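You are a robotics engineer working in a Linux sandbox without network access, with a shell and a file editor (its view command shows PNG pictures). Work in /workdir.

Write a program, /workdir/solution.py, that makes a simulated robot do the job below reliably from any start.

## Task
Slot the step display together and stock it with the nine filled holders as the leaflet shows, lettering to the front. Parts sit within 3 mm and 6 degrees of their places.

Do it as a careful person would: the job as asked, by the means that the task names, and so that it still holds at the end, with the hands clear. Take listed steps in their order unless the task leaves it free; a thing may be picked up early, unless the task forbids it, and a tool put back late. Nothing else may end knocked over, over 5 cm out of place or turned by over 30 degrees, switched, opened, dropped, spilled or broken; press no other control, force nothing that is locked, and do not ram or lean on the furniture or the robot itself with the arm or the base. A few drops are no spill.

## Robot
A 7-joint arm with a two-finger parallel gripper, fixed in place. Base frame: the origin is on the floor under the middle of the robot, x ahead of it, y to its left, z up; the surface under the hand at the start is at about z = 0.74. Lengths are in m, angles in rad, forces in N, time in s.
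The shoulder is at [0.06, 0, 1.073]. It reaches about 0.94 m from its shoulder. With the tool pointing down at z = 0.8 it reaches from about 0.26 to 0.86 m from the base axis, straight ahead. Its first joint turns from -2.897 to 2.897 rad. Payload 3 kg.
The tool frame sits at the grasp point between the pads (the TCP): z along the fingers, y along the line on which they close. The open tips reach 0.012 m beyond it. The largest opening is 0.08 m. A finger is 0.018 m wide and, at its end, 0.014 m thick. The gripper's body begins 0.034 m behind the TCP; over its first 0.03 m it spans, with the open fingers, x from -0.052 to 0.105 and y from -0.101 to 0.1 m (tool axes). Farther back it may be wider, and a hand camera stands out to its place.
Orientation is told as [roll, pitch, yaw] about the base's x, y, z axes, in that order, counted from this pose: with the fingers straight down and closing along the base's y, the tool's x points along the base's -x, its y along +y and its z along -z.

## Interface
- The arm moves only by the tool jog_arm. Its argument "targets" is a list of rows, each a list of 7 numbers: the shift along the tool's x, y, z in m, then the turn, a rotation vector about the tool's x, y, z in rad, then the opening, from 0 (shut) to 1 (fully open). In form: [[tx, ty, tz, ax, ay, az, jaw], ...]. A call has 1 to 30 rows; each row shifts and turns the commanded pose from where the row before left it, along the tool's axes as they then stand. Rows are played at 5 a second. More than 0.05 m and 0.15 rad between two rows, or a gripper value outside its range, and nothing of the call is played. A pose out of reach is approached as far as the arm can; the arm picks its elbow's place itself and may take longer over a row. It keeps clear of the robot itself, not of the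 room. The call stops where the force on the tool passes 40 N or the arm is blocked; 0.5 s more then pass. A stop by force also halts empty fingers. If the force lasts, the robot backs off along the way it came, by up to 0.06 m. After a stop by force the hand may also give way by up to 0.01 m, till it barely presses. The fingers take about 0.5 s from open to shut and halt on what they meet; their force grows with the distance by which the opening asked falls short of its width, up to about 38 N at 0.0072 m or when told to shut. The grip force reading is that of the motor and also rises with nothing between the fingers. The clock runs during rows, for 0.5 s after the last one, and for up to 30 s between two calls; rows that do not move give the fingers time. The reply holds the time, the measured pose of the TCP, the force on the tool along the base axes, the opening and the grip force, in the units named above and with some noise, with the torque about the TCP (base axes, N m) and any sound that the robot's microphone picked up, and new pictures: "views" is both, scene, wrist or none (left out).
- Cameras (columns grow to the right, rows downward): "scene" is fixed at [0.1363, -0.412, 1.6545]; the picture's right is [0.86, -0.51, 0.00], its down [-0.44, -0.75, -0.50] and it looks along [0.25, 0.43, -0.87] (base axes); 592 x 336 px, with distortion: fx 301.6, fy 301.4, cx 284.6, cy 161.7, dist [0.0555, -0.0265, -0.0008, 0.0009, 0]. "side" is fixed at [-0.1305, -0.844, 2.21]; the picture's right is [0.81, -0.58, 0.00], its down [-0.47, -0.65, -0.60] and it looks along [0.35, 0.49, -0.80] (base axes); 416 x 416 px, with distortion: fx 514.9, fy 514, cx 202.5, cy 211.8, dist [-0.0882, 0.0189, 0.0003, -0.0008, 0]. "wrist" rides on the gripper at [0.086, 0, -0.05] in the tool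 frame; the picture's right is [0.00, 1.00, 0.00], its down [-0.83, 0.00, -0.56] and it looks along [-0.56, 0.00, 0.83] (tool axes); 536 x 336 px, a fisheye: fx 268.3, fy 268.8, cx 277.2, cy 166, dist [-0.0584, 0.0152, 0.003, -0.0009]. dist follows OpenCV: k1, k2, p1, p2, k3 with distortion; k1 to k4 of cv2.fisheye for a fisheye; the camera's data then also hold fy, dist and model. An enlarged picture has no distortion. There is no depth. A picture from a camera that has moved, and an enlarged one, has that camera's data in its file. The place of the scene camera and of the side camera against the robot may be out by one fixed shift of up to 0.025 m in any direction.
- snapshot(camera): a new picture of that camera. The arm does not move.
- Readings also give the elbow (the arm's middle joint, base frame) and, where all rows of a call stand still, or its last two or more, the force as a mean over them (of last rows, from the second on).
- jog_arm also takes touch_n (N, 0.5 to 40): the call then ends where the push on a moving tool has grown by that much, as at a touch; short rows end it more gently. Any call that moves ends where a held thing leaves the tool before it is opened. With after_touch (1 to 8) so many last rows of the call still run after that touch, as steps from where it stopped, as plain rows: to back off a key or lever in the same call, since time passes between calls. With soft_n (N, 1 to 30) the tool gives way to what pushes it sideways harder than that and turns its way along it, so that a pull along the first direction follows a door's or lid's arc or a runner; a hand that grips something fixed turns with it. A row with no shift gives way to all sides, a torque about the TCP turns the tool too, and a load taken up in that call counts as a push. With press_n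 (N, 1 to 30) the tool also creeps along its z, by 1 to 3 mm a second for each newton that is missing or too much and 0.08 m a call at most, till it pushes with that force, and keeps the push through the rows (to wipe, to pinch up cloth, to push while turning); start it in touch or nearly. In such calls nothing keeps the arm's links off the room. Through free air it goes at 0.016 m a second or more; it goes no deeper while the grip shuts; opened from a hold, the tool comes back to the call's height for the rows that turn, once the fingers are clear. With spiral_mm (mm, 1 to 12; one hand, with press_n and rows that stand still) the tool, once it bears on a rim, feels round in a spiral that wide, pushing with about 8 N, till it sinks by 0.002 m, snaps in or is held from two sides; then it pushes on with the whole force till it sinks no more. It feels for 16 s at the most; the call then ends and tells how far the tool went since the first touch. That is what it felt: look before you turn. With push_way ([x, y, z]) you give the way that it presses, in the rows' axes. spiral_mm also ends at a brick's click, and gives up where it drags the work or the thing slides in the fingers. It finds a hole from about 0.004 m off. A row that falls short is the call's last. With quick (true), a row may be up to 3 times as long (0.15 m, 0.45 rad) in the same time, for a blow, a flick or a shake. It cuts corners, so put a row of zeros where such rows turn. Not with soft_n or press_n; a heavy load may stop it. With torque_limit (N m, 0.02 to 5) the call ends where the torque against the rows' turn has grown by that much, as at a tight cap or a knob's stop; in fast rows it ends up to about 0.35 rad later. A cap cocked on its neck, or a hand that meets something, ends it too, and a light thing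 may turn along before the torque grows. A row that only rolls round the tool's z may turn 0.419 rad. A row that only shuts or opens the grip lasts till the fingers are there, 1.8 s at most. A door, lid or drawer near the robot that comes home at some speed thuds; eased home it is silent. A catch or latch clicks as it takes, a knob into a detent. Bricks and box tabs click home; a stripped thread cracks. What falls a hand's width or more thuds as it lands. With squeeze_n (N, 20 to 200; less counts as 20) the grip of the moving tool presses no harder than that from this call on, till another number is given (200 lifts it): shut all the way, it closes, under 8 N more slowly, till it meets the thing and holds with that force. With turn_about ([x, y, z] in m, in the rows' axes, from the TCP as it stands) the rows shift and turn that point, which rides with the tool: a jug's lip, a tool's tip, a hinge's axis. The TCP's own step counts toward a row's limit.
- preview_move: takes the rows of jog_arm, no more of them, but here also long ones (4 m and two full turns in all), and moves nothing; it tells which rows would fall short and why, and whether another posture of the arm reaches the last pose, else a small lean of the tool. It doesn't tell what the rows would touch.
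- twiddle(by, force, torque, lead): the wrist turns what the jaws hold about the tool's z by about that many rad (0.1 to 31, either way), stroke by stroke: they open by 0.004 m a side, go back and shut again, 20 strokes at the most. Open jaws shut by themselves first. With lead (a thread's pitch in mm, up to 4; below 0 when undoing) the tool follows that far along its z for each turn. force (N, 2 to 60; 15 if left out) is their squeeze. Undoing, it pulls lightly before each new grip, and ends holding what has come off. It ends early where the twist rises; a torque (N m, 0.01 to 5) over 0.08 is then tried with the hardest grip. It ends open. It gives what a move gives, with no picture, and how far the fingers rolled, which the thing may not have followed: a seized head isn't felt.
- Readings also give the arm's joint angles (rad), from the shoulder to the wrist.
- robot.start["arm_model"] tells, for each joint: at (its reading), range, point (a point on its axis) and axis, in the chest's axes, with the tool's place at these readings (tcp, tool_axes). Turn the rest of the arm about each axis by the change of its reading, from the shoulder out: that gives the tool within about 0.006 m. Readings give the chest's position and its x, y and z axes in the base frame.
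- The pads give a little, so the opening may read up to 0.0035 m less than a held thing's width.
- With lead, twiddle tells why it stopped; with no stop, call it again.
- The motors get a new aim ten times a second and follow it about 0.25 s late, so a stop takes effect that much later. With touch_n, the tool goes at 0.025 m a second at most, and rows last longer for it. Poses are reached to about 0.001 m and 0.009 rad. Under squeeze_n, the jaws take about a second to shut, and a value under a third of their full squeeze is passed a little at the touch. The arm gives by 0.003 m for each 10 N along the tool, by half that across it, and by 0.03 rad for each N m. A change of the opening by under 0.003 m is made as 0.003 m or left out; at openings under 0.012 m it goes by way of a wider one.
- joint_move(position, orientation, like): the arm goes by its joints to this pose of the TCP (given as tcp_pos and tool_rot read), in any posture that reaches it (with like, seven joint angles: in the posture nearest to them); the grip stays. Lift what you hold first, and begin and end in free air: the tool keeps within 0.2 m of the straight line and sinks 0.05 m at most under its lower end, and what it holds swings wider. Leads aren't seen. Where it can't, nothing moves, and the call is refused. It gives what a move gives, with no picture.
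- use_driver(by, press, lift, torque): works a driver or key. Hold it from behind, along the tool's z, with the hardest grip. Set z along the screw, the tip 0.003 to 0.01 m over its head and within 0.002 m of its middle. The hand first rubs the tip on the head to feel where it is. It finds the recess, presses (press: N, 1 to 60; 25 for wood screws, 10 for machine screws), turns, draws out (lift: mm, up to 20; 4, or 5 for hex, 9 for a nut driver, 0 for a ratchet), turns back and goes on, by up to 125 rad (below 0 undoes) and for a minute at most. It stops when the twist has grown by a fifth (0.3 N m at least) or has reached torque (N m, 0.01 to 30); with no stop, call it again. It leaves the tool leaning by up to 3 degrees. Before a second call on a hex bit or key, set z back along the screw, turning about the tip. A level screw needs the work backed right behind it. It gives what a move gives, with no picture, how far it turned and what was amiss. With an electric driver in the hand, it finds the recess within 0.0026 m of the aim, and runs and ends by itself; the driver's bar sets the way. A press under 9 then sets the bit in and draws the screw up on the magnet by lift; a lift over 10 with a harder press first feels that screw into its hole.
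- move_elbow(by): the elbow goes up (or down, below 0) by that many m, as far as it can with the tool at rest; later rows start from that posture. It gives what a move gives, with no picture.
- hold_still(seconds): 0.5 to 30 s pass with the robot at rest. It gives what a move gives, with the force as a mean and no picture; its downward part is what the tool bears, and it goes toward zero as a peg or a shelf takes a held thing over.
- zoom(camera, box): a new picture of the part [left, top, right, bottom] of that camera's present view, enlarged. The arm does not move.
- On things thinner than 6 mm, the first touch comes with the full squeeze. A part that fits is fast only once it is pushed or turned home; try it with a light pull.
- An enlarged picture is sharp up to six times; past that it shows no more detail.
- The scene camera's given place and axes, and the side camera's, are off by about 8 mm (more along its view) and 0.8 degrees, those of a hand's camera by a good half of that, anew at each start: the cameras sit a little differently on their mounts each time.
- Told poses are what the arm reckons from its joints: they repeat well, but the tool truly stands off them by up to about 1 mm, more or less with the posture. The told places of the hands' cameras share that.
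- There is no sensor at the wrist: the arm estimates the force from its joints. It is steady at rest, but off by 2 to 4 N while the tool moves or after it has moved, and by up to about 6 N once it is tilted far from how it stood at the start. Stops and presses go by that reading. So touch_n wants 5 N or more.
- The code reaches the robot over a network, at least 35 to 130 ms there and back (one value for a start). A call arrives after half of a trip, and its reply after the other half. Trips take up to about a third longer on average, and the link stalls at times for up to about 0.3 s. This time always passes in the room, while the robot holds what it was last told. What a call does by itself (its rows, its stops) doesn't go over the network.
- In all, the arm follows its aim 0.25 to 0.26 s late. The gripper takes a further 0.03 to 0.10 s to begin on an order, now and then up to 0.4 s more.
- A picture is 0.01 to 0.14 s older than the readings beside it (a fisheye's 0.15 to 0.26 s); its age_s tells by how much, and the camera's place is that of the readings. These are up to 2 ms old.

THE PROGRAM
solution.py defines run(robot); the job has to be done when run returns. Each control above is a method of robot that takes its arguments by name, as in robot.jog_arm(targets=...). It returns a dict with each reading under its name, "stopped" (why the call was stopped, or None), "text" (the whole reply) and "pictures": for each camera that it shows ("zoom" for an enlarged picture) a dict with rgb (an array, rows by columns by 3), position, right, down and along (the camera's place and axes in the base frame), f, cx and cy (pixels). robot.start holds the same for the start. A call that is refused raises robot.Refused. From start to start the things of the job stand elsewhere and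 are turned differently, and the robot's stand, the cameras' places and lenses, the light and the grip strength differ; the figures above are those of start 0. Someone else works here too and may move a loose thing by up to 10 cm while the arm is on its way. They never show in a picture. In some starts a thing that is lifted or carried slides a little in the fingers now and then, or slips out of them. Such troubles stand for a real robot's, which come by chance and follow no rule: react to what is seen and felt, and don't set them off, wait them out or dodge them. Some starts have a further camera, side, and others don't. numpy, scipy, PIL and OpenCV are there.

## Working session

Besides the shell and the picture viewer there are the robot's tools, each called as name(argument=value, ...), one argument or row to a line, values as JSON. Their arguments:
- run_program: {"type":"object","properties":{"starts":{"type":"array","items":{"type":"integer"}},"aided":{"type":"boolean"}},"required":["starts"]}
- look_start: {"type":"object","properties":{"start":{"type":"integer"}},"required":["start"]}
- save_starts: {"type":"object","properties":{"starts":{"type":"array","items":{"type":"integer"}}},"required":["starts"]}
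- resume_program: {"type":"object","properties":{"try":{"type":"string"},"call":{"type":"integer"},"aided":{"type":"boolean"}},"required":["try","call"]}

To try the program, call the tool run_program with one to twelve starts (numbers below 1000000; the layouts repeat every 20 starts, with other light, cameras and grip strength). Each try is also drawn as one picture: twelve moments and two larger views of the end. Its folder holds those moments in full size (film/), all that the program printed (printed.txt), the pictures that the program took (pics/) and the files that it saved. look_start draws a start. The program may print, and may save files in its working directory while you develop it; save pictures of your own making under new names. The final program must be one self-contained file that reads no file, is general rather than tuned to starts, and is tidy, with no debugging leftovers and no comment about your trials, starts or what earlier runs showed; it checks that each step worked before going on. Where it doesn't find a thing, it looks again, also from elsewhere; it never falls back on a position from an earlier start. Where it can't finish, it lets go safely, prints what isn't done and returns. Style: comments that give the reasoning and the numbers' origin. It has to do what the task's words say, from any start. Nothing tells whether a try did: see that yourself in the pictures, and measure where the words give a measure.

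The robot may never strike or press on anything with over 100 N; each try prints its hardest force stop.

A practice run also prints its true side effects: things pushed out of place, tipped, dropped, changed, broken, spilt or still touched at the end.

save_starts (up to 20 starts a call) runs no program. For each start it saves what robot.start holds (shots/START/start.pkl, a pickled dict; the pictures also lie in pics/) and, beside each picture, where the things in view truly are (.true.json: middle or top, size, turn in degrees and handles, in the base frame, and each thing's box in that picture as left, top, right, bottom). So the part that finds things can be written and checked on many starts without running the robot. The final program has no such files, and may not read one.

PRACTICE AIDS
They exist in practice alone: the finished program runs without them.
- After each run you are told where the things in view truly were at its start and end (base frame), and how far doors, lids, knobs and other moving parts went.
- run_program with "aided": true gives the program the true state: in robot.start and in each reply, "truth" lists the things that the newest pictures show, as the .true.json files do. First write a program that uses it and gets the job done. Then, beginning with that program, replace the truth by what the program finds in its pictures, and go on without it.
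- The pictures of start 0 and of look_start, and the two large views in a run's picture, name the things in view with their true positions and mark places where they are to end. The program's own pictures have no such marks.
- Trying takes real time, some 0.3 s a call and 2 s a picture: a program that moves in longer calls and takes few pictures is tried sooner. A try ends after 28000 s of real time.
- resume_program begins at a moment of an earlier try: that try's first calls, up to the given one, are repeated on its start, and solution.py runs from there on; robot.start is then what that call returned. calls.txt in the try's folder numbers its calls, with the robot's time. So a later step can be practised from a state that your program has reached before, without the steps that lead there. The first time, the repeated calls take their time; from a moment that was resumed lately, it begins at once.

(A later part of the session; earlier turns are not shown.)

```bash
cd /workdir && cat src/e_arm.py src/f_bench.py
```

```text
# --------------------------------------------------------------------- arm

SHOULDER = np.array([60.0, 0.0, 1073.0])
FULL_OPENING = 80.0
EASY_STRETCH = 690.0
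# The hand camera's nominal mount, from the robot's data.
MOUNT = np.array([[0, -0.8271, -0.5621, 86.0],
                  [1, 0, 0, 0],
                  [0, -0.5621, 0.8271, -50.0],
                  [0, 0, 0, 1]])


class Setback(Exception):
    """A step didn't work; it can be tried again after a fresh look."""


def bearing(position):
    return np.arctan2(position[1] - SHOULDER[1], position[0] - SHOULDER[0])


def wrist_angles(tool):
    """Roll, pitch and yaw, the yaw unwound the way the last joint must take it.

    That joint allows yaws of -2.08 to 3.65 from the arm's bearing, so the
    cut lies in the middle of the sector it can't pass.
    """
    roll, pitch, yaw = Rotation.from_matrix((tool @ FINGERS_DOWN)[:3, :3]).as_euler("xyz")
    cut = bearing(tool[:3, 3]) - 2.36
    return np.array([roll, pitch, cut + (yaw - cut) % (2 * np.pi)])


def stretch(tool):
    """Shoulder-to-wrist distance. The wrist is 207 behind the TCP and 88 aside."""
    axis = tool[..., :3, 2]
    line = tool[..., :3, 3] - 207 * axis - SHOULDER
    return np.hypot((line * axis).sum(axis=-1), norm(np.cross(line, axis)) - 88)


def strain(tool):
    """0 for a comfortable pose, 1 at a limit of the arm.

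    Upper arm and forearm add up to 719, and a straight elbow steers badly.
    """
    yaw = wrist_angles(tool)[2] - bearing(tool[:3, 3] - 207 * tool[:3, 2])
    return max(0.0, (stretch(tool) - EASY_STRETCH) / 26, (230 - stretch(tool)) / 30, (abs(yaw - 0.785) - 2.75) / 0.2)


def drawn_in(tool, limit):
    """The pose moved level towards the shoulder until the stretch is within the limit."""
    inward = -pose(turn=(0, 0, bearing(tool[:3, 3])))[:3, 0]
    for _ in range(3):
        tool = pose(inward * max(stretch(tool) - limit, 0)) @ tool
    return tool


def between(first, last, step):
    """Tool poses from after the first to the last, within a row's limits."""
    start, end = (np.r_[tool[:3, 3], wrist_angles(tool)] for tool in (first, last))
    change = end - start
    count = int(np.ceil(max(norm(change[:3]) / step, norm(change[3:]) / 0.12, 1) - 1e-6))
    return [tool_pose(position, yaw, pitch, roll)
            for *position, roll, pitch, yaw in np.linspace(start, end, count + 1)[1:]]


class Arm:
    """Absolute moves on top of jog_arm, and pictures from the hand camera."""

    def __init__(self, robot):
        self.robot = robot
        self.camera_error = np.eye(4)
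        self.shift_bias, self.turn_bias = np.zeros(3), np.zeros(3)
        self.reply = robot.hold_still(seconds=0.5)
        self.settled = True
        self.wide = self.glance()
        self.opening = self.gap

    @property
    def gap(self):
        return 1000 * self.reply["finger_gap"]

    @property
    def tool(self):
        """The measured TCP pose, made to agree with the hand camera's readings."""
        roll, pitch, yaw = self.reply["tool_rot"]
        position = 1000 * np.array(self.reply["tcp_pos"]) + self.shift_bias
        return pose(position, self.turn_bias) @ tool_pose((0, 0, 0), yaw, pitch, roll)

    def way(self, goals, step):
        way = [self.tool]
        for goal in goals:
            way += between(way[-1], goal, step)
        return way

    def rows(self, way):
        scale = np.array([1e-3] * 3 + [1] * 3)
        return [[*(difference(a, b) * scale).tolist(), min(self.opening / FULL_OPENING, 1.0)]
                for a, b in zip(way, way[1:])]

    def reaches(self, *goals):
        """Whether the arm could go through the goals from where it is."""
        way = self.way(goals, 200.0)
        stride = len(way) // 20 + 1
        kept = [tool for index, tool in enumerate(way)
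                if index % stride == 0 or any(np.allclose(tool, goal) for goal in goals)]
        text = self.robot.preview_move(targets=self.rows(kept))["text"]
        note("   preview", text[:200].replace("\n", " "))  #D
        return "every row is in reach" in text

    def go(self, *goals, step=40.0, rest=0, **options):
        """Move through the goals, step mm a row. Tells whether it ended at an expected touch."""
        way = self.way(goals, step)
        rows = self.rows(way + [way[-1]] * rest)
        self.settled = False
        for first in range(0, len(rows), 30):
            self.reply = self.robot.jog_arm(targets=rows[first:first + 30], **options)
            stop = self.reply["stopped"]
            if stop and "as much as was asked" in stop:
                return True
            if stop or "out of reach" in self.reply["text"]:
                raise Setback(stop.split(";")[0] if stop else "a pose is out of reach")
        return False

    def rise(self, height, **options):
        return self.go(raised(self.tool, height), **options)

    def align(self, place, tolerance, carried=np.eye(4)):
        """Bring a frame that the tool carries to a place, within a tolerance on each axis.

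        The arm leaves out shifts under 1 mm and turns under 0.009 rad, but
        makes them as part of a larger move; so each correction comes down
        from above, and where the tool has to turn, with a twist and from
        the front, where a shelf has room for that.
        """
        for attempt in range(30):
            miss = difference(self.tool @ carried, place)
            wide = abs(miss) > np.array(tolerance) * (1 + 0.05 * attempt)
            note("   align", miss * U)  #D
            if not wide.any():
                return
            # Half of a small miss is the chance of the last landing.
            shift, turn = (part * (0.5 if norm(part) < least else 1.0)
                           for part, least in ((miss[:3], 1.5), (miss[3:], 0.012)))
            turning = wide[3:].any()
            goal = self.tool @ carried @ pose(shift, turn * turning)
            detour = raised(goal @ pose((-4 * turning, 0, 0), (0, 0, 0.025 * turning)), 3)
            self.go(detour @ inverse(carried), goal @ inverse(carried), step=10, rest=1)
        raise Setback("the arm doesn't come to rest on its aim")

    def set_opening(self, opening):
        self.opening = opening
        return self.go(rest=2)

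    def picture(self, shot):
        picture = Picture(shot, self.camera_error, gap=self.gap)
        picture.tool = picture.told @ inverse(MOUNT)
        measured = self.tool
        self.shift_bias += picture.tool[:3, 3] - measured[:3, 3]
        self.turn_bias += Rotation.from_matrix(picture.tool[:3, :3] @ measured[:3, :3].T).as_rotvec()
        return picture

    def settle(self):
        """Pictures are older than the readings, so they are taken at rest."""
        for _ in range(0 if self.settled else 4):
            before, self.reply = self.tool, self.robot.hold_still(seconds=0.5)
            change = difference(before, self.tool)
            if norm(change[:3]) < 0.7 and norm(change[3:]) < 0.004:
                break
            note("   unsettled", change * U)  #D
        self.settled = True

    def glance(self):
        self.settle()
        return self.picture(self.robot.snapshot(camera="wrist")["pictures"]["wrist"])

    def look(self, points, margin=8):
        """An enlarged picture that frames the points."""
        self.settle()
        size = np.array(self.wide.rgb.shape[1::-1])
        pixels = self.wide.project(points, self.tool @ MOUNT @ self.camera_error)
        low = np.clip(pixels.min(axis=0) - margin, 0, size - 40)
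        high = np.clip(pixels.max(axis=0) + margin, low + 40, size)
        box = [int(value) for value in (*low, *high)]
        return self.picture(self.robot.zoom(camera="wrist", box=box)["pictures"]["zoom"])


def viewpoint(target, distance, yaw, pitch):
    """The tool pose that sees the target in the part of the view clear of the fingers.

    That is 0.42 rad from the tool's z. Where the arm is too short, the view
    is taken flatter, which brings the wrist in.
    """
    sight = np.array([-np.sin(0.42), 0, np.cos(0.42)])
    for change in sorted(np.arange(-1.0, 1.01, 0.05), key=abs):
        tool = tool_pose(target, yaw, pitch + change) @ pose(-MOUNT[:3, 3] - distance * sight)
        if strain(tool) < 0.35:
            return tool
    return None


# ------------------------------------------------------------------- bench

HALF_TURN = pose(turn=(0, 0, np.pi))
KIT = {SHELF: 3, RAIL: 3, HOLDER: 9, PANEL: 2}     # the easiest to spot first
# From close by, a true fit has a support of 0.65 or more, and a chance one
# 0.5 at the most. From far off, thin edges blur and a true fit may have less.
SEEN, GLIMPSED = 0.56, 0.44
RESTING = (5, 5, 0.5, 0.004, 0.004, 0.1)     # spread of a part that stands level
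TOUCH_N = 7.0           # the force reading wanders by up to 4 N


def ring(middle, radius):
    angles = np.arange(12) * np.pi / 6
    return middle + radius * np.c_[np.cos(angles), np.sin(angles), 0 * angles]


@functools.lru_cache
def hand_outline(opening):
    return outline([*hand_boxes(opening), *BEHIND_LENS])


def hand_fits(tool, opening, parts, margin):
    """Whether the hand keeps clear of the parts."""
    boxes = np.array([*hand_boxes(opening), *BEHIND_LENS])
    edges = transform(tool, hand_outline(opening))
    return not any(inside(transform(inverse(part.pose), edges), part.shape.boxes, margin).any()
                   or inside(transform(inverse(tool) @ part.pose, part.shape.outline), boxes, margin).any()
                   for part in parts if norm(part.middle - tool[:3, 3]) < 350)


def cheapest_way(costs, heights, first, last):
    """The cells of the cheapest way across a grid of stages, rows and columns.

    A step costs its length, the climb (in cells) included, times the cell's cost.
    """
    index, graph = np.arange(costs.size).reshape(costs.shape), 0
    for move in itertools.product((0, 1), (-1, 0, 1), (-1, 0, 1)):
        here = index[tuple(slice(max(-by, 0), size - max(by, 0)) for by, size in zip(move, index.shape))].ravel()
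        there = here + np.dot(move, index.strides) // index.itemsize
        length = norm(move) + abs(heights.flat[there] - heights.flat[here])
        graph = graph + csr_matrix((length * costs.flat[there], (here, there)), (costs.size, costs.size))
    before = dijkstra(graph, indices=index[first], return_predecessors=True)[1]
    way = [index[last]]
    while before[way[-1]] >= 0:
        way.append(before[way[-1]])
    return np.unravel_index(way[::-1], costs.shape)


class Bench:
    """What is on the mat, and how to look at it and move over it."""

    def __init__(self, robot):
        self.robot, self.arm = robot, Arm(robot)
        self.mat, self.base, self.parts = None, None, []
        self.lost = []                          # parts to be looked for, as last seen
        self.held, self.grip = None, None       # a part, and its pose in the tool frame

    @property
    def floor(self):
        return self.base.pose[2, 3] - BASE_THICKNESS if self.base else MAT_Z

    @property
    def seated(self):
        return [part for part in self.parts if part.seat]

    @property
    def loose(self):
        return [part for part in self.parts if part.shape in KIT and not part.seat]

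    def without(self, *parts):
        return [other for other in self.parts if other not in parts]

    def lose(self, part):
        self.parts, part.seat = self.without(part), None
        self.lost.append(part)

    def on_mat(self, points, margin):
        return (abs(transform(inverse(self.mat), points)[..., :2]) < np.divide(MAT_SIZE, 2) - margin).all(axis=-1)

    def mat_grid(self, spacing, border):
        axes = [np.arange(-side / 2 - border, side / 2 + border, spacing) for side in MAT_SIZE]
        cells = np.stack(np.meshgrid(*axes, [0], indexing="ij"), axis=-1)[:, :, 0]
        return transform(at_height(self.mat, 0), cells)

    def travel(self, goal):
        """Up, across and down with 20 to spare, pausing at the corners so that they aren't cut."""
        relief, hand = Relief(self.parts, self.floor, 20), hand_outline(max(self.arm.opening, self.arm.gap))

        def clear_height(tool):
            return tool[2, 3] + 20 - relief.gaps(transform(tool, hand)).min()

        start, goal = self.arm.tool, at_height(goal, max(goal[2, 3], clear_height(goal)))
        limit = max(stretch(start), stretch(goal), EASY_STRETCH)
        height = max(clear_height(drawn_in(tool, limit)) for tool in [start, *between(start, goal, 20)])
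        up, over = (at_height(tool, max(height, tool[2, 3])) for tool in (start, goal))
        limit = max(stretch(up), stretch(over), EASY_STRETCH)
        self.arm.go(up, up, *(drawn_in(tool, limit) for tool in between(up, over, 36)), over, goal)

    def carry(self, goal):
        """Bring the loaded tool over a goal by the way on which the load would fall least far.

        The load keeps 24 above things, as it may slide down by about 20.
        """
        start, shape, others = self.arm.tool, self.held.shape, self.without(self.held)
        middle = transform(self.grip, shape.middle)
        load = transform(self.grip, shape.outline) - middle
        hand = hand_outline(self.arm.gap) - middle
        grid = self.mat_grid(10, 100)
        exact, widened = Relief(others, self.floor), Relief(others, self.floor, 10)
        stages = [pose(-tool[:3, 3]) @ tool for tool in [start, *between(start, goal, np.inf)]]
        heights, costs = np.zeros((2, len(stages), *grid.shape[:2]))
        limit = max(stretch(start), stretch(goal), EASY_STRETCH)
        for stage, height, cost in zip(stages, heights, costs):
            height[:] = np.maximum(*(spare - widened.gaps(grid[:, :, None] + transform(stage, points)).min(axis=2)
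                                     for points, spare in ((load, 24), (hand, 10))))
            fall = height + exact.gaps(grid[:, :, None] + transform(stage, load) * (1, 1, 0)).max(axis=2)
            tools = np.tile(stage @ pose(-middle), (*height.shape, 1, 1))
            tools[..., :3, 3] += grid + height[..., None] * (0, 0, 1)
            cost[:] = (fall + transform(stage, load)[:, 2].min() + 100 * ~self.on_mat(grid, 30)
                       + 100 * np.maximum(stretch(tools) - limit, 0))
        first, last = (np.unravel_index(norm((grid - transform(tool, middle))[..., :2]).argmin(), grid.shape[:2])
                       for tool in (start, goal))
        cells = cheapest_way(costs, heights / 10, (0, *first), (len(stages) - 1, *last))
        way = [pose(grid[row, column]) @ stages[stage] @ pose(-middle) for stage, row, column in zip(*cells)]
        levels = heights[cells] + [tool[2, 3] for tool in way]
        levels[[0, -1]] = np.maximum(levels[[0, -1]], (start[2, 3], goal[2, 3]))
        # The way climbs before it goes on, and has no dips.
        levels = np.minimum(np.maximum.accumulate(levels), np.maximum.accumulate(levels[::-1])[::-1])
        way = map(at_height, [start, *way[1:-1], goal], maximum_filter(levels, 3))
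        note("  carry", len(levels), levels.max() - self.floor)  #D
        self.arm.go(*way, at_height(goal, levels[-1]), step=20)

    def lower(self, goal):
        """Down among the parts, slowly enough to stop at a touch."""
        if self.arm.go(goal, step=5, touch_n=TOUCH_N):
            raise Setback("something is in the way")

    def view(self, target, radius, distance, yaw, pitch):
        tool = viewpoint(target, distance, yaw, pitch)
        if tool is not None:
            self.travel(tool)
        return self.arm.look(ring(target, radius))

    def find_mat(self):
        """Roughly from the first pictures or from a sweep, then from right above it."""
        mat = find_mat([Picture(shot, np.eye(4)) for shot in self.robot.start["pictures"].values()])
        sweep = [SHOULDER * (1, 1, 0) + (480 * np.cos(angle), 480 * np.sin(angle), MAT_Z)
                 for angle in (0.4, -0.5, 1.3, -1.4, 2.2, -2.2)]
        while mat is not None or sweep:
            target = sweep.pop(0) if mat is None else mat[:3, 3]
            self.travel(viewpoint(target, 470, bearing(target) if mat is None else heading(mat), 0.35))
            guess, mat = mat, find_mat([self.arm.glance()])
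            if guess is not None and mat is not None:
                self.mat = mat
                return
        raise Setback("the mat with the parts isn't in sight")

    def overview(self, retry):
        """Steep and slanting pictures of the whole mat; on a retry, from other places."""
        rows, distance = ((240, 0, -240), 430) if retry < 2 else ((300, 100, -100, -300), 350)
        yaw = heading(self.mat) + (0, 0.3, -0.3)[retry % 3]
        return [self.view(transform(self.mat, (0, y, 10)), 210, distance, yaw, pitch)
                for index, y in enumerate(rows) for pitch in (0.0, 0.5)[::(-1) ** index]]

    def find_base(self, pictures):
        """Find the bare base and calibrate the hand camera on it."""
        fits = []
        for picture in pictures:
            matches = Plan([picture], self.mat, np.add(MAT_SIZE, 30), 4.0).matches(BASE, standing(BASE, MAT_Z))
            fits += [locate(match, [picture], [], (8, 8, 14, 0, 0, 0.03), (20, 20, 20, 0.01, 0.01, 0.05))
                     for match in itertools.islice(distinct(matches, 20), 3) if match.support > 0.28]
        if not fits:
            raise Setback("the base isn't in sight")
        found = best(fits).pose
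        yaw = heading(found) + np.pi * (found[:3, 0] @ self.mat[:3, 0] < 0)
        base = Part(BASE, pose(found[:3, 3], (0, 0, yaw)))
        middle = base.pose[:3, 3]
        # Opposite yaws reveal the camera's shift, differing distances its tilt.
        views = [self.view(middle, 135, distance, bearing(middle) + yaw, pitch)
                 for yaw, pitch, distance in ((-1.57, 0, 360), (-1.57, 0.55, 300), (0, 0, 240),
                                              (1.57, 0.55, 300), (1.57, 0, 360), (3.1, 0.4, 330))]
        if not calibrate(base, views, self.arm.camera_error):
            raise Setback("the base isn't seen clearly")
        self.base, mat = base, find_mat(pictures)
        self.mat = at_height(self.mat if mat is None else mat, self.floor)
        self.parts = [base, Part(LEAFLET, self.mat)]

    def fit_display(self, members, pictures, span, spread, pivot=None):
        """The base's pose as these members of the display show it."""
        whole = joined([(part.shape, part.seat.pose[:3, 3] if part.seat else np.zeros(3)) for part in members])
        return locate(Part(whole, self.base.pose), pictures, self.without(*members), span, spread, pivot)

    def follow_display(self, pictures):
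        """The base lies loose on the mat: see whether it has been moved, and where to."""
        members = [self.base] + [part for part in self.seated if part.shape in (PANEL, SHELF)]
        before = copy.copy(self.base)
        for reach in (8, 110, 20, 8):
            found = self.fit_display(members, pictures, (reach, reach, 0, 0, 0, reach / 200), RESTING)
            self.base.pose = pose((*found.pose[:2, 3], before.pose[2, 3]), (0, 0, heading(found.pose)))
            note("  display", reach, found.support, difference(before.pose, found.pose) * U)  #D
            if reach == 8 and found.support > GLIMPSED:
                break
        # A small change may as well be the arm's own error in this posture.
        if found.support < GLIMPSED or norm(self.base.corners - before.corners).max() < 2:
            self.base.pose = before.pose
        for part in self.seated:
            part.pose = self.base.pose @ part.seat.pose
        return found.support > GLIMPSED

    def identify(self, ways, pictures):
        """Choose among fits of one part, put its front to the front and name its colour."""
        if ways[0].shape is HOLDER:
            for way in ways:
                way.colour, agreement = read_holder(way, pictures, self.parts)
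                way.support += 0.15 * (agreement - 0.5)
            return best(ways)
        # The few edges of a shelf's underside fit its top as well.
        part = max(ways, key=lambda way: way.support + 0.07 * way.pose[2, 2] * (way.shape is SHELF))
        if part.shape.symmetric and part.pose[:3, 1] @ self.base.pose[:3, 1] < 0:
            part.pose = part.pose @ HALF_TURN
        green = part.shape is RAIL and tints(part, RAIL_FACES, pictures, self.parts)[:, 0].sum() < 0
        part.colour = "green" if green else "plain"
        return part

    def survey(self, pictures):
        """Find the parts that haven't been seen yet: first those that are plain to see, then the rest."""
        plan = Plan(pictures, self.mat, np.add(MAT_SIZE, 180), 2.0)
        doubtful, known = [], self.loose
        for shape in filter(self.missing, KIT):
            matches = plan.matches(shape, standing(shape, self.floor + RACK_HEIGHT * (shape is SHELF)))
            for match in itertools.islice(distinct(filter(self.vacant, matches), 8), self.missing(shape) + 12):
                ways = [match.pose, match.pose @ HALF_TURN][:1 + (shape is HOLDER)]
                part = self.identify([locate(Part(shape, way), pictures, self.parts, (3, 3, 0, 0, 0, 0.04), RESTING)
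                                      for way in ways], pictures)
                note("  found", shape.name, part.colour, match.support, part.support, difference(self.base.pose, part.pose))  #D
                (self.parts if part.support > SEEN else doubtful).append(part)
                if not self.missing(shape):
                    break
        for part in sorted(doubtful, key=lambda part: -part.support):
            if part.support > GLIMPSED and self.missing(part.shape) and self.vacant(part):
                self.parts.append(part)
        self.parts += [Part(RACKS[part.shape], at_height(part.pose, self.floor))
                       for part in self.loose if part.shape in RACKS and part not in known]

    def missing(self, shape):
        return KIT[shape] - sum(part.shape is shape for part in self.parts + self.lost)

    def vacant(self, match):
        return not any(overlapping(match, part) for part in self.parts)

    def search(self, part, spot, turn):
        """Look from four sides for a part that lies any way up near a spot, and again where it seems to be."""
        for radius in (150, 80):
            spot = np.r_[spot[:2], np.clip(spot[2], self.floor, self.floor + 60)]
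            pictures = [self.view(spot, radius + 50, radius + 180, bearing(spot) + turn + yaw, pitch)
                        for yaw, pitch in ((-1.4, -0.05), (0, 0.42), (0, -0.1), (1.5, -0.05))]
            part = self.identify(find_fallen(part, pictures, self.parts, self.mat, spot, radius), pictures)
            note(" SEARCH", part.shape.name, part.colour, part.support, transform(inverse(self.base.pose), part.middle), part.pose[2, :3], part.middle)  #D
            if part.support < GLIMPSED:
                break
            spot = part.middle
        return part

    def face_lettering_forward(self, board):
        """Turn the name board's frame so that its front is the lettered face."""
        spots = np.stack(np.meshgrid([-2.0], np.arange(-80, 80, 0.5), np.arange(-20, -5, 1.0)), axis=-1)[:, 0]
        faces = []
        for way in (board.pose, board.pose @ HALF_TURN):
            picture = self.view(board.middle, 80, 160, heading(way), -0.15)
            red = np.log(picture.colours(picture.project(transform(way, spots)))[..., 0] + 10)
            # Letters make the face alternate from light to dark along its length.
            contrast = (gaussian_filter1d(red, 1, axis=0) - gaussian_filter1d(red, 12, axis=0)).std()
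            faces.append(Part(RAIL, way, contrast))
            note(" lettering", contrast)  #D
            if contrast > 0.13:     # about 0.18 with letters, 0.05 without
                break
        board.pose = best(faces).pose
```

```bash
cd /workdir && cat src/g_handling.py
```

```text
# ---------------------------------------------------------------- handling

QUARTER = np.pi / 2
# The fingers open by this much more than they grip; by less where room is tight.
SPARE, TIGHT = 12.0, 5.0
STEEPEST = 1.3          # a tool that leans further brings the wrist down to the table


class Handling:
    """How a kind of part is gripped and put in.

    grasps are tool poses in its frame and width is what the fingers close
    on. It goes in by depth, aimed within the tolerance, and at each of the
    offsets in turn where it doesn't go.
    """

    def __init__(self, grasps, width, depth, tolerance, offsets):
        self.grasps, self.width = grasps, width
        self.depth, self.tolerance, self.offsets = depth, tolerance, offsets


ACROSS = [(0, y) for y in (0, 0, 0.3, -0.3, 0, 0.55, -0.55, 0.2, -0.2, 0.8, -0.8)]
AROUND = [(0, 0)] * 2 + [(size * x, size * y) for size in (0.7, 1.4)
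                         for x, y in ((0, 1), (0, -1), (1, 0), (-1, 0))]
# A panel is taken by its tall step and a rail by its top edge, with the camera
# looking along them; a shelf by the ribs either side of its middle pocket; a
# holder by its header. Slots have 0.35 of play a side and pockets 1, and the
# tolerances keep a part's ends within that.
HANDLING = {
    PANEL: Handling([tool_pose((56, 0, 72), 0, pitch) for pitch in (0.15, 0.3, 0.0, 0.45)], 6, 8,
                    (0.4, 0.13, 1.0, 0.005, 0.005, 0.0016), ACROSS),
    RAIL: Handling([tool_pose((0, -side * 25, -9), side * QUARTER, 0.25) for side in (1, -1)], 4, 26,
                   (0.3, 0.3, 1.0, 0.005, 0.006, 0.003), AROUND),
    SHELF: Handling([tool_pose((0, 0, 8), 0)], 63, 8.5,
                    (0.35, 0.15, 1.0, 0.005, 0.008, 0.003), ACROSS),
    HOLDER: Handling([tool_pose((HEADER_X, 0, 112.5), side * QUARTER) for side in (1, -1)], 1, POCKET_DEPTH,
                     (0.3, 0.3, 1.0, 0.008, 0.008, 0.007), AROUND),
}
# Where a fallen part can be gripped: a point, the axis to close along and the width there.
HOLDS = {
    PANEL: [((56, 0, 74), 0, 56), ((56, 0, 84), 0, 56), ((20, 0, 25), 2, 66), ((-56, 0, 15.2), 2, 46.5),
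            *(((x, 0, z), 1, 6) for x, z in ((56, 76), (0, 48), (74, 30), (0, 2), (-74, 15)))],
    RAIL: [((0, y, -13), axis, width) for y in (0, 30, -30, 72, -72, 95, -95) for axis, width in ((0, 4), (2, 26))],
    SHELF: [((0, y, -4.5), 0, 54) for y in (0, 45, -45, 90, -90)] + [((x, 29, -4.5), 2, 9) for x in (-17, 17)],
    HOLDER: [((0, 0, 55), 0, 33), ((HEADER_X, 0, 97), 0, 1), ((0, 0, 55), 1, 51)],
}
# The ways in which a part is put down: upright, or else so that it can be stood up next.
ON_SIDE, ON_FACE = [(QUARTER, 0, 0), (-QUARTER, 0, 0)], [(0, QUARTER, 0), (0, -QUARTER, 0)]
LIES = {shape: [pose(turn=turn) for turn in [(0, 0, 0), *turns]] for shape, turns in
        ((PANEL, ON_SIDE), (RAIL, ON_FACE), (SHELF, ON_SIDE), (HOLDER, ON_SIDE + ON_FACE))}


def lean(tool):
    return np.arccos(np.clip(-tool[2, 2], -1, 1))


def backed_off(tool, height):
    """The pose raised by a height, within the plane of the pads."""
    across = tool[:3, 1]
    return pose(height * ((0, 0, 1) - across[2] * across) / max(1 - across[2] ** 2, 0.4)) @ tool


def underside(tool, width, spare=SPARE):
    """Points of the hand, shut on a width and opened. All but the fingers keep 6 in hand."""
    hand = np.vstack([hand_outline(width), hand_outline(width + spare)])
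    return transform(tool, hand) - np.outer(hand[:, 2] <= -34, (0, 0, 6))


def rested(shape, lie, grip, width):
    """A held part's pose over the origin when let go in a lie, or None if the hand is in the way.

    The finger tips stand out under a toppled rail, which drops the last few mm.
    """
    frame = lie @ pose(-shape.middle)
    frame = raised(frame, -transform(frame, shape.corners)[:, 2].min())
    tool = frame @ inverse(grip)
    if lean(tool) < STEEPEST and underside(tool, width)[:, 2].min() > (-7 if shape is RAIL else -0.5):
        return frame
    return None


def can_topple(shape, grip):
    """Whether this is a rail, held by its edges so that it would balance on one pad."""
    return shape is RAIL and abs(grip[1, 2]) > 0.9 and abs(grip[2, 1]) < 0.2 and abs(transform(grip, RAIL.middle)[0]) < 6


def toppled(grip):
    """The grip once that rail has fallen on its face, towards the palm."""
    palmward = -np.sign(grip[2, 0])
    return grip @ pose((28 * palmward, 0, -13), (0, palmward * QUARTER, 0))


class Handler(Bench):
    """Taking parts, seeing how they are held, and putting them down."""

    def __init__(self, robot):
        super().__init__(robot)
        self.width = 0.0        # of the held part, between the pads
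        self.retry = 0          # setbacks since a part last went home

    def grasps(self, part, place, others):
        """The usual ways to take a part and bring it to a place, easiest first."""
        handling = HANDLING[part.shape]

        def effort(grasp):
            return max(strain(raised(frame @ grasp, lift)) for frame in (part.pose, place) for lift in (0, 60))

        return [grasp for grasp in sorted(handling.grasps, key=effort)
                if lean(tool := part.pose @ grasp) < 1 and abs(tool[2, 1]) < 0.6 and effort(grasp) < 1
                and underside(tool, handling.width)[:, 2].min() > self.floor + 0.8
                and hand_fits(tool, handling.width + SPARE, others, 1.5)]

    def pick(self, part, grasp, width, spare=SPARE):
        arm, name = self.arm, part.shape.name
        arm.opening = width + spare
        clear = np.clip(part.corners[:, 2].max() - (part.pose @ grasp)[2, 3], -8, 30) + 20
        above = backed_off(part.pose @ grasp, clear + 10)
        self.travel(above)
        self.lower(above)
        picture = arm.look(part.corners)
        found = locate(part, [picture], self.parts, (6, 6, 0, 0, 0, 0.08), RESTING)
        note(" pick", found.support, difference(part.pose, found.pose) * U)  #D
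        colour = read_holder(found, [picture], self.without(part))[0] if part.shape is HOLDER else part.colour
        if found.support < (SEEN + GLIMPSED) / 2 - 0.02 or colour != part.colour:
            self.lose(part)
            raise Setback(f"the {name} isn't where it was seen")
        part.pose = found.pose
        arm.align(backed_off(part.pose @ grasp, clear), (0.8, 0.5, 1, 0.01, 0.01, 0.007))
        arm.go(backed_off(arm.tool, (part.pose @ grasp - arm.tool)[2, 3]), step=4, touch_n=TOUCH_N)
        note(" down", difference(arm.tool, part.pose @ grasp) * U, arm.reply["force"])  #D
        if (arm.tool - part.pose @ grasp)[2, 3] > 2:
            self.lose(part)
            raise Setback(f"the fingers don't get round the {name}")
        self.held, self.grip, self.width = part, inverse(arm.tool) @ part.pose, width
        arm.set_opening(0)
        note(" shut", arm.gap, arm.reply["finger_force"], arm.reply["force"])  #D
        if not self.holding():
            self.lose(self.let_go())
            raise Setback(f"the fingers have missed the {name}")

    def holding(self):
        """The thinnest thing, a header, reads 0.5 or more."""
        return self.held is not None and self.arm.gap > min(0.4 * self.width, 2)

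    def measure_grip(self, picture):
        """See where the held part is: it may have slid or swung between the pads. Tells whether it shows."""
        shape, tool, others = self.held.shape, picture.tool, self.without(self.held)
        doubt = 2.7 if shape is RAIL else 1.0       # a rail is seen edge-on

        def fit(start):
            part = refine(Part(shape, start), [picture], others, tool, start, (0.5, 0.5, 0.5, 0.005, 0.006, 0.004))
            # A slide needs better proof than none; a swing or a slide towards the palm still better.
            change = difference(tool, part.pose @ inverse(self.grip))
            part.support -= (doubt * min(0.015 * norm(change[[0, 2]]), 0.03) + min(2 * abs(change[4]), 0.04)
                             + 0.006 * doubt ** 2 * max(-change[2] - 1, 0))
            return part

        found = unmoved = fit(tool @ self.grip)
        searches = [(0, (30, 0, 30, 0, 0, 0))]
        searches += [(swing, (12, 0, 12, 0, 0.08, 0)) for swing in sorted(np.linspace(-0.6, 0.6, 9), key=abs)]
        for swing, span in searches:
            if swing and found is unmoved and found.support > 0.65:
                break
            rough = locate(Part(shape, tool @ pose(turn=(0, swing, 0)) @ self.grip), [picture], others,
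                           span, (20, 0.5, 20, 0.005, 0.005 + span[4], 0.004), tool)
            # Along the line of sight one edge is easily taken for the next.
            sight = rough.middle - picture.pose[:3, 3]
            found = best([found, *(fit(pose(shift * sight / norm(sight)) @ rough.pose) for shift in range(-6, 7, 2))])
        note("  grip", found.support, difference(tool, found.pose @ inverse(self.grip)) * U, self.arm.gap, "MOVED" * bool((abs(difference(tool, found.pose @ inverse(self.grip)) * U) > [2, 2, 2, 20, 20, 20]).any()))  #D
        if found.support < SEEN - 0.03 * doubt:
            return False
        self.held.pose, self.grip = found.pose, inverse(tool) @ found.pose
        return True

    def load_picture(self, *points):
        if not self.holding():
            raise Setback(f"the {self.held.shape.name} has left the fingers")
        load = transform(self.arm.tool @ self.grip, self.held.shape.corners)
        return self.arm.look(np.vstack([load, *points]), margin=40 if points else 25)

    def look_at_load(self, *points):
        """A picture of the held part and the points; it updates the grip."""
        picture = self.load_picture(*points)
        if not self.measure_grip(picture):
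            raise Setback(f"the {self.held.shape.name} isn't held as it should be")
        return picture

    def let_go(self):
        """The fingers first open just enough for the part to settle between them."""
        arm, width = self.arm, max(self.arm.gap, self.width)
        for spare in (3, SPARE):
            arm.set_opening(width + spare)
        part, self.held = self.held, None
        part.pose = arm.tool @ self.grip
        return part

    def withdraw(self):
        self.arm.go(backed_off(self.arm.tool, 45), step=15)


class Hold:
    """A way to grip a fallen part, and the grip that it gives once the fingers have shut."""

    def __init__(self, part, tool, width, spare, grip):
        self.tool, self.width, self.spare, self.grip = tool, width, spare, grip
        self.via = [backed_off(tool, height) for height in (80, 0, 80)]
        self.topples = can_topple(part.shape, grip)
        self.last = (toppled(grip), HANDLING[RAIL].width) if self.topples else (grip, width)
        self.stands = rested(part.shape, np.eye(4), *self.last) is not None


class Rescuer(Handler):
    """Bringing fallen parts back to where they can be taken in the usual way."""

    def holds(self, part, others):
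        """The ways to get the fingers round a part as it lies, the handiest first.

        Fingers that can't lean with the part close level, and so turn it
        level. After a setback the order is shuffled a little.
        """
        relief, random, found = Relief(others, self.floor, 2), np.random.default_rng(self.retry), []
        for (rank, (point, axis, width)), side in itertools.product(enumerate(HOLDS[part.shape]), (1, -1)):
            x, y, z = side * part.pose[:3, axis]
            if abs(z) > 0.72:
                continue
            frame, slope = pose(transform(part.pose, point), (0, 0, np.arctan2(-x, y))), np.arcsin(z)
            for turn, pitch in itertools.product([0, slope][:1 + (abs(z) > 0.02)], np.linspace(-1.2, 1.2, 17)):
                tool = frame @ pose(turn=(slope - turn, 0, 0)) @ tool_pose((0, 0, 0), 0, pitch)
                spare = min(TIGHT + round(abs(turn) * (30 if width < 10 else 10)), FULL_OPENING - width)
                lift = max(0.8 - relief.gaps(underside(tool, width, spare)).min(), 0)
                tool = backed_off(tool, lift)
                # The pads' lowest corner has to get past the point.
                if lift > 12 * np.cos(pitch) + 9 * abs(np.sin(pitch)) - 0.5 or strain(raised(tool, 60)) > 0.9:
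                    continue
                levelled = frame @ pose(turn=(-turn, 0, 0)) @ inverse(frame) @ part.pose
                hold = Hold(part, tool, width, spare, inverse(tool) @ levelled)
                effort = max(lean(tool), lean(inverse(hold.last[0]))) if hold.stands else lean(tool) + 3
                effort += 0.08 * rank + 2 * abs(turn) + 0.02 * lift + 0.3 * strain(tool)
                found.append((effort + random.uniform(0, 0.7) * max(self.retry - 1, 0), hold))
        for _, hold in sorted(found, key=lambda entry: entry[0]):
            if all(hand_fits(backed_off(hold.tool, height), hold.width + hold.spare, [part, *others], 0.4)
                   for height in (0, 12, 30)):
                yield hold

    def free_places(self, part, frame, grip, width, others, highest):
        """Poses on the mat, nearest first, where a part would rest firmly, with room for the hand."""
        shape = part.shape
        exact, widened = Relief(others, self.floor), Relief(others, self.floor, 6)
        size = np.ptp(transform(frame, shape.corners), axis=0)
        # Something flat may bridge battens; something tall needs level ground all round.
        needed, border = (0.01, 0) if size[2] < size[:2].min() / 4 else (1.0, 5)
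        quadrant = np.array(list(itertools.product(*(np.linspace(min(5, side / 4), side / 2 + border, int(side / 8) + 2)
                                                     for side in size[:2]), [0])))
        sole = quadrant * np.array([(1, 1, 0), (1, -1, 0), (-1, 1, 0), (-1, -1, 0)])[:, None]
        places = []
        for yaw in heading(self.mat) + np.arange(12) * np.pi / 6:
            turn, spots = pose(turn=(0, 0, yaw)), self.mat_grid(9, 0).reshape(-1, 3)
            feet = spots[:, None, None] + transform(turn, sole)
            spots[:, 2] = -widened.gaps(feet).min(axis=(1, 2))
            borne = (exact.gaps(feet) + spots[:, 2, None, None] < 0.6).mean(axis=2).min(axis=1)
            spots = spots[(borne >= needed) & self.on_mat(feet, 8).all(axis=(1, 2)) & (spots[:, 2] < highest)]
            hand = underside(turn @ frame @ inverse(grip), width)
            hand[:, 2] = np.maximum(hand[:, 2], 0.5)
            places += [pose(spot) @ turn @ frame for spot in spots[widened.gaps(spots[:, None] + hand).min(axis=1) > 0]]
        # Should it fall over again, it is better off in the open.
        roomy, start = Relief(others, self.floor, 30), part.corners

        def effort(place):
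            corners = transform(place, shape.corners)
            crowded = roomy.gaps(transform(place, shape.outline[::8])).min() < -1
            return norm(corners - start).mean() + 2 * place[2, 3] + 100 * crowded - 60 * self.on_mat(corners, 40).all()

        return sorted(places, key=effort)

    def resting_place(self, part, grip, width, room, via=()):
        """Where to put a part down so that it can be taken on from there, or None.

        A plate that is held on edge, and can't be stood up, is let go
        leaning so that it falls flat. A panel doesn't stay standing when
        the pads leave its edges.
        """
        shape, (highest, obstacles) = part.shape, room
        others, lies = [*self.without(part), *obstacles], LIES[shape][shape is PANEL and width > 10:]
        tipped = max((tool_pose((0, 0, 0), 0, 0, roll) @ pose(-grip[:3, 3]) @ grip for roll in (0.4, -0.4)),
                     key=lambda lie: lie[2, 2])
        for lie in lies + [tipped] * (width < 10):
            frame = rested(shape, lie, grip, width)
            places = [] if frame is None else self.free_places(part, frame, grip, width, others, highest)
            places = (Part(shape, place) for place in places if strain(raised(place @ inverse(grip), 30)) < 0.3)
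            for there in itertools.islice(distinct(places, 45), 25):
                if there.tilt < 0.05:
                    usable = self.grasps(there, there.pose, others)
                else:
                    usable = lie is tipped or any(hold.stands for hold in itertools.islice(self.holds(there, others), 3))
                tool = there.pose @ inverse(grip)
                if usable and self.arm.reaches(*via, raised(tool, 80), tool):
                    return there.pose
        return None

    def topple(self):
        """Let a rail that is held by its edges fall on its face between the pads.

        The hand rolls until the rail stands on the lower pad and leans to
        the palm by 0.27, well past the 0.15 at which it tips.
        """
        arm, relief = self.arm, Relief(self.without(self.held), self.floor, 15)
        roll = np.sign(self.grip[1, 2]) * (QUARTER + 0.27)
        tools = [tool_pose(spot, bearing(spot) + yaw, 0, roll)
                 for spot in transform(self.mat, [(0, y, 0) for y in range(-240, 241, 60)])
                 for yaw in (0, 0.4, -0.4, 2.7, 3.1)]
        tools = [raised(tool, 10 - relief.gaps(underside(tool, self.width)).min()) for tool in tools]
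        tools.sort(key=lambda tool: tool[2, 3] - relief.gaps(ring(tool[:3, 3] * (1, 1, 0), 60)).min())
        for tool in tools:
            if stretch(tool) < EASY_STRETCH and arm.reaches(tool):
                self.carry(tool)
                arm.settle()
                arm.set_opening(self.width + 4)
                self.grip, self.width = toppled(self.grip), HANDLING[RAIL].width
                arm.glance()  #D
                arm.set_opening(0)
                note(" toppled", arm.gap, arm.tool[2, 3] - self.floor)  #D
                return

    def put_down(self, room):
        """Put the held part on free ground or, failing that, on whatever is under it."""
        arm, part = self.arm, self.held
        seen = self.measure_grip(self.load_picture())
        place = self.resting_place(part, self.grip, self.width, room)
        if place is not None:
            self.carry(place @ inverse(self.grip))
            seen = self.measure_grip(self.load_picture()) or seen
        # The finger tips stop short of the ground; a part that doesn't show goes down by touch.
        depth = Relief(self.without(part), self.floor).gaps(underside(arm.tool, self.width)).min() - 0.5
        if place is not None and seen:
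            goal = place @ inverse(self.grip)
            goal = at_height(goal, max(goal[2, 3] - 1, arm.tool[2, 3] - depth))
            if not arm.go(raised(goal, 8), step=5, touch_n=TOUCH_N):
                arm.align(raised(goal, 8), (2, 2, 2, 0.015, 0.015, 0.015))
            depth = (arm.tool - goal)[2, 3]
        arm.rise(-depth, step=3, touch_n=TOUCH_N)
        note(" set down", seen, None if place is None else difference(place, arm.tool @ self.grip) * U, arm.reply["force"])  #D
        self.let_go()
        if place is not None and seen and abs(place[2, :3]).max() > 0.999:
            part.pose = place
        else:
            self.lose(part)
        self.withdraw()

    def take_up(self, part, hold):
        arm, steep = self.arm, np.sign(part.pose[2, 2])
        grasp = inverse(part.pose) @ hold.tool
        self.pick(part, grasp, hold.width, hold.spare)
        self.grip = self.grip @ grasp @ hold.grip
        arm.rise(14, step=7)
        if part.shape is RAIL and arm.gap < 10 < hold.width:
            # A rail that leant may snap flat between the pads, its higher edge to the palm.
            grips = [self.grip @ pose(RAIL.middle, turn) @ pose(-RAIL.middle) for turn in ON_FACE]
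            self.grip, self.width = min(grips, key=lambda grip: steep * grip[2, 2]), HANDLING[RAIL].width
        elif hold.topples:
            self.topple()

    def drag(self, rail):
        """Draw a rail that is hemmed in along its length, under the finger tips, so that one end sticks out."""
        arm, others, yaw = self.arm, self.without(rail), heading(rail.pose)
        for length in (35, -35, 60, -60):
            shift = pose(length * pose(turn=(0, 0, yaw))[:3, 1])
            moved = Part(RAIL, shift @ rail.pose)
            if (any(overlapping(moved, other) for other in others if other.shape is HOLDER)
                    or not any(self.holds(moved, others))):
                continue
            for turn, y in itertools.product((0, np.pi, QUARTER, -QUARTER), (0, 40, -40)):
                section = transform(rail.pose, corners_of(box((-2, 2), (y, y), (-26, 0))))
                top = section[section[:, 2] > section[:, 2].max() - 2].mean(axis=0)
                tool = tool_pose(top + (0, 0, 13), yaw + turn)
                if (all(strain(end) < 0.9 and hand_fits(end, 0, others, 0.4) for end in (tool, shift @ tool))
                        and arm.reaches(raised(tool, 80), tool, shift @ tool)):
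                    note("== DRAG", length, turn, y)  #D
                    arm.opening = 0
                    self.travel(tool)
                    self.lose(rail)
                    if arm.go(at_height(tool, self.floor + 11), step=3, touch_n=TOUCH_N):
                        rail.pose = moved.pose
                        arm.go(shift @ arm.tool, step=3, press_n=TOUCH_N + 2)
                    self.withdraw()
                    return True
        return False
```

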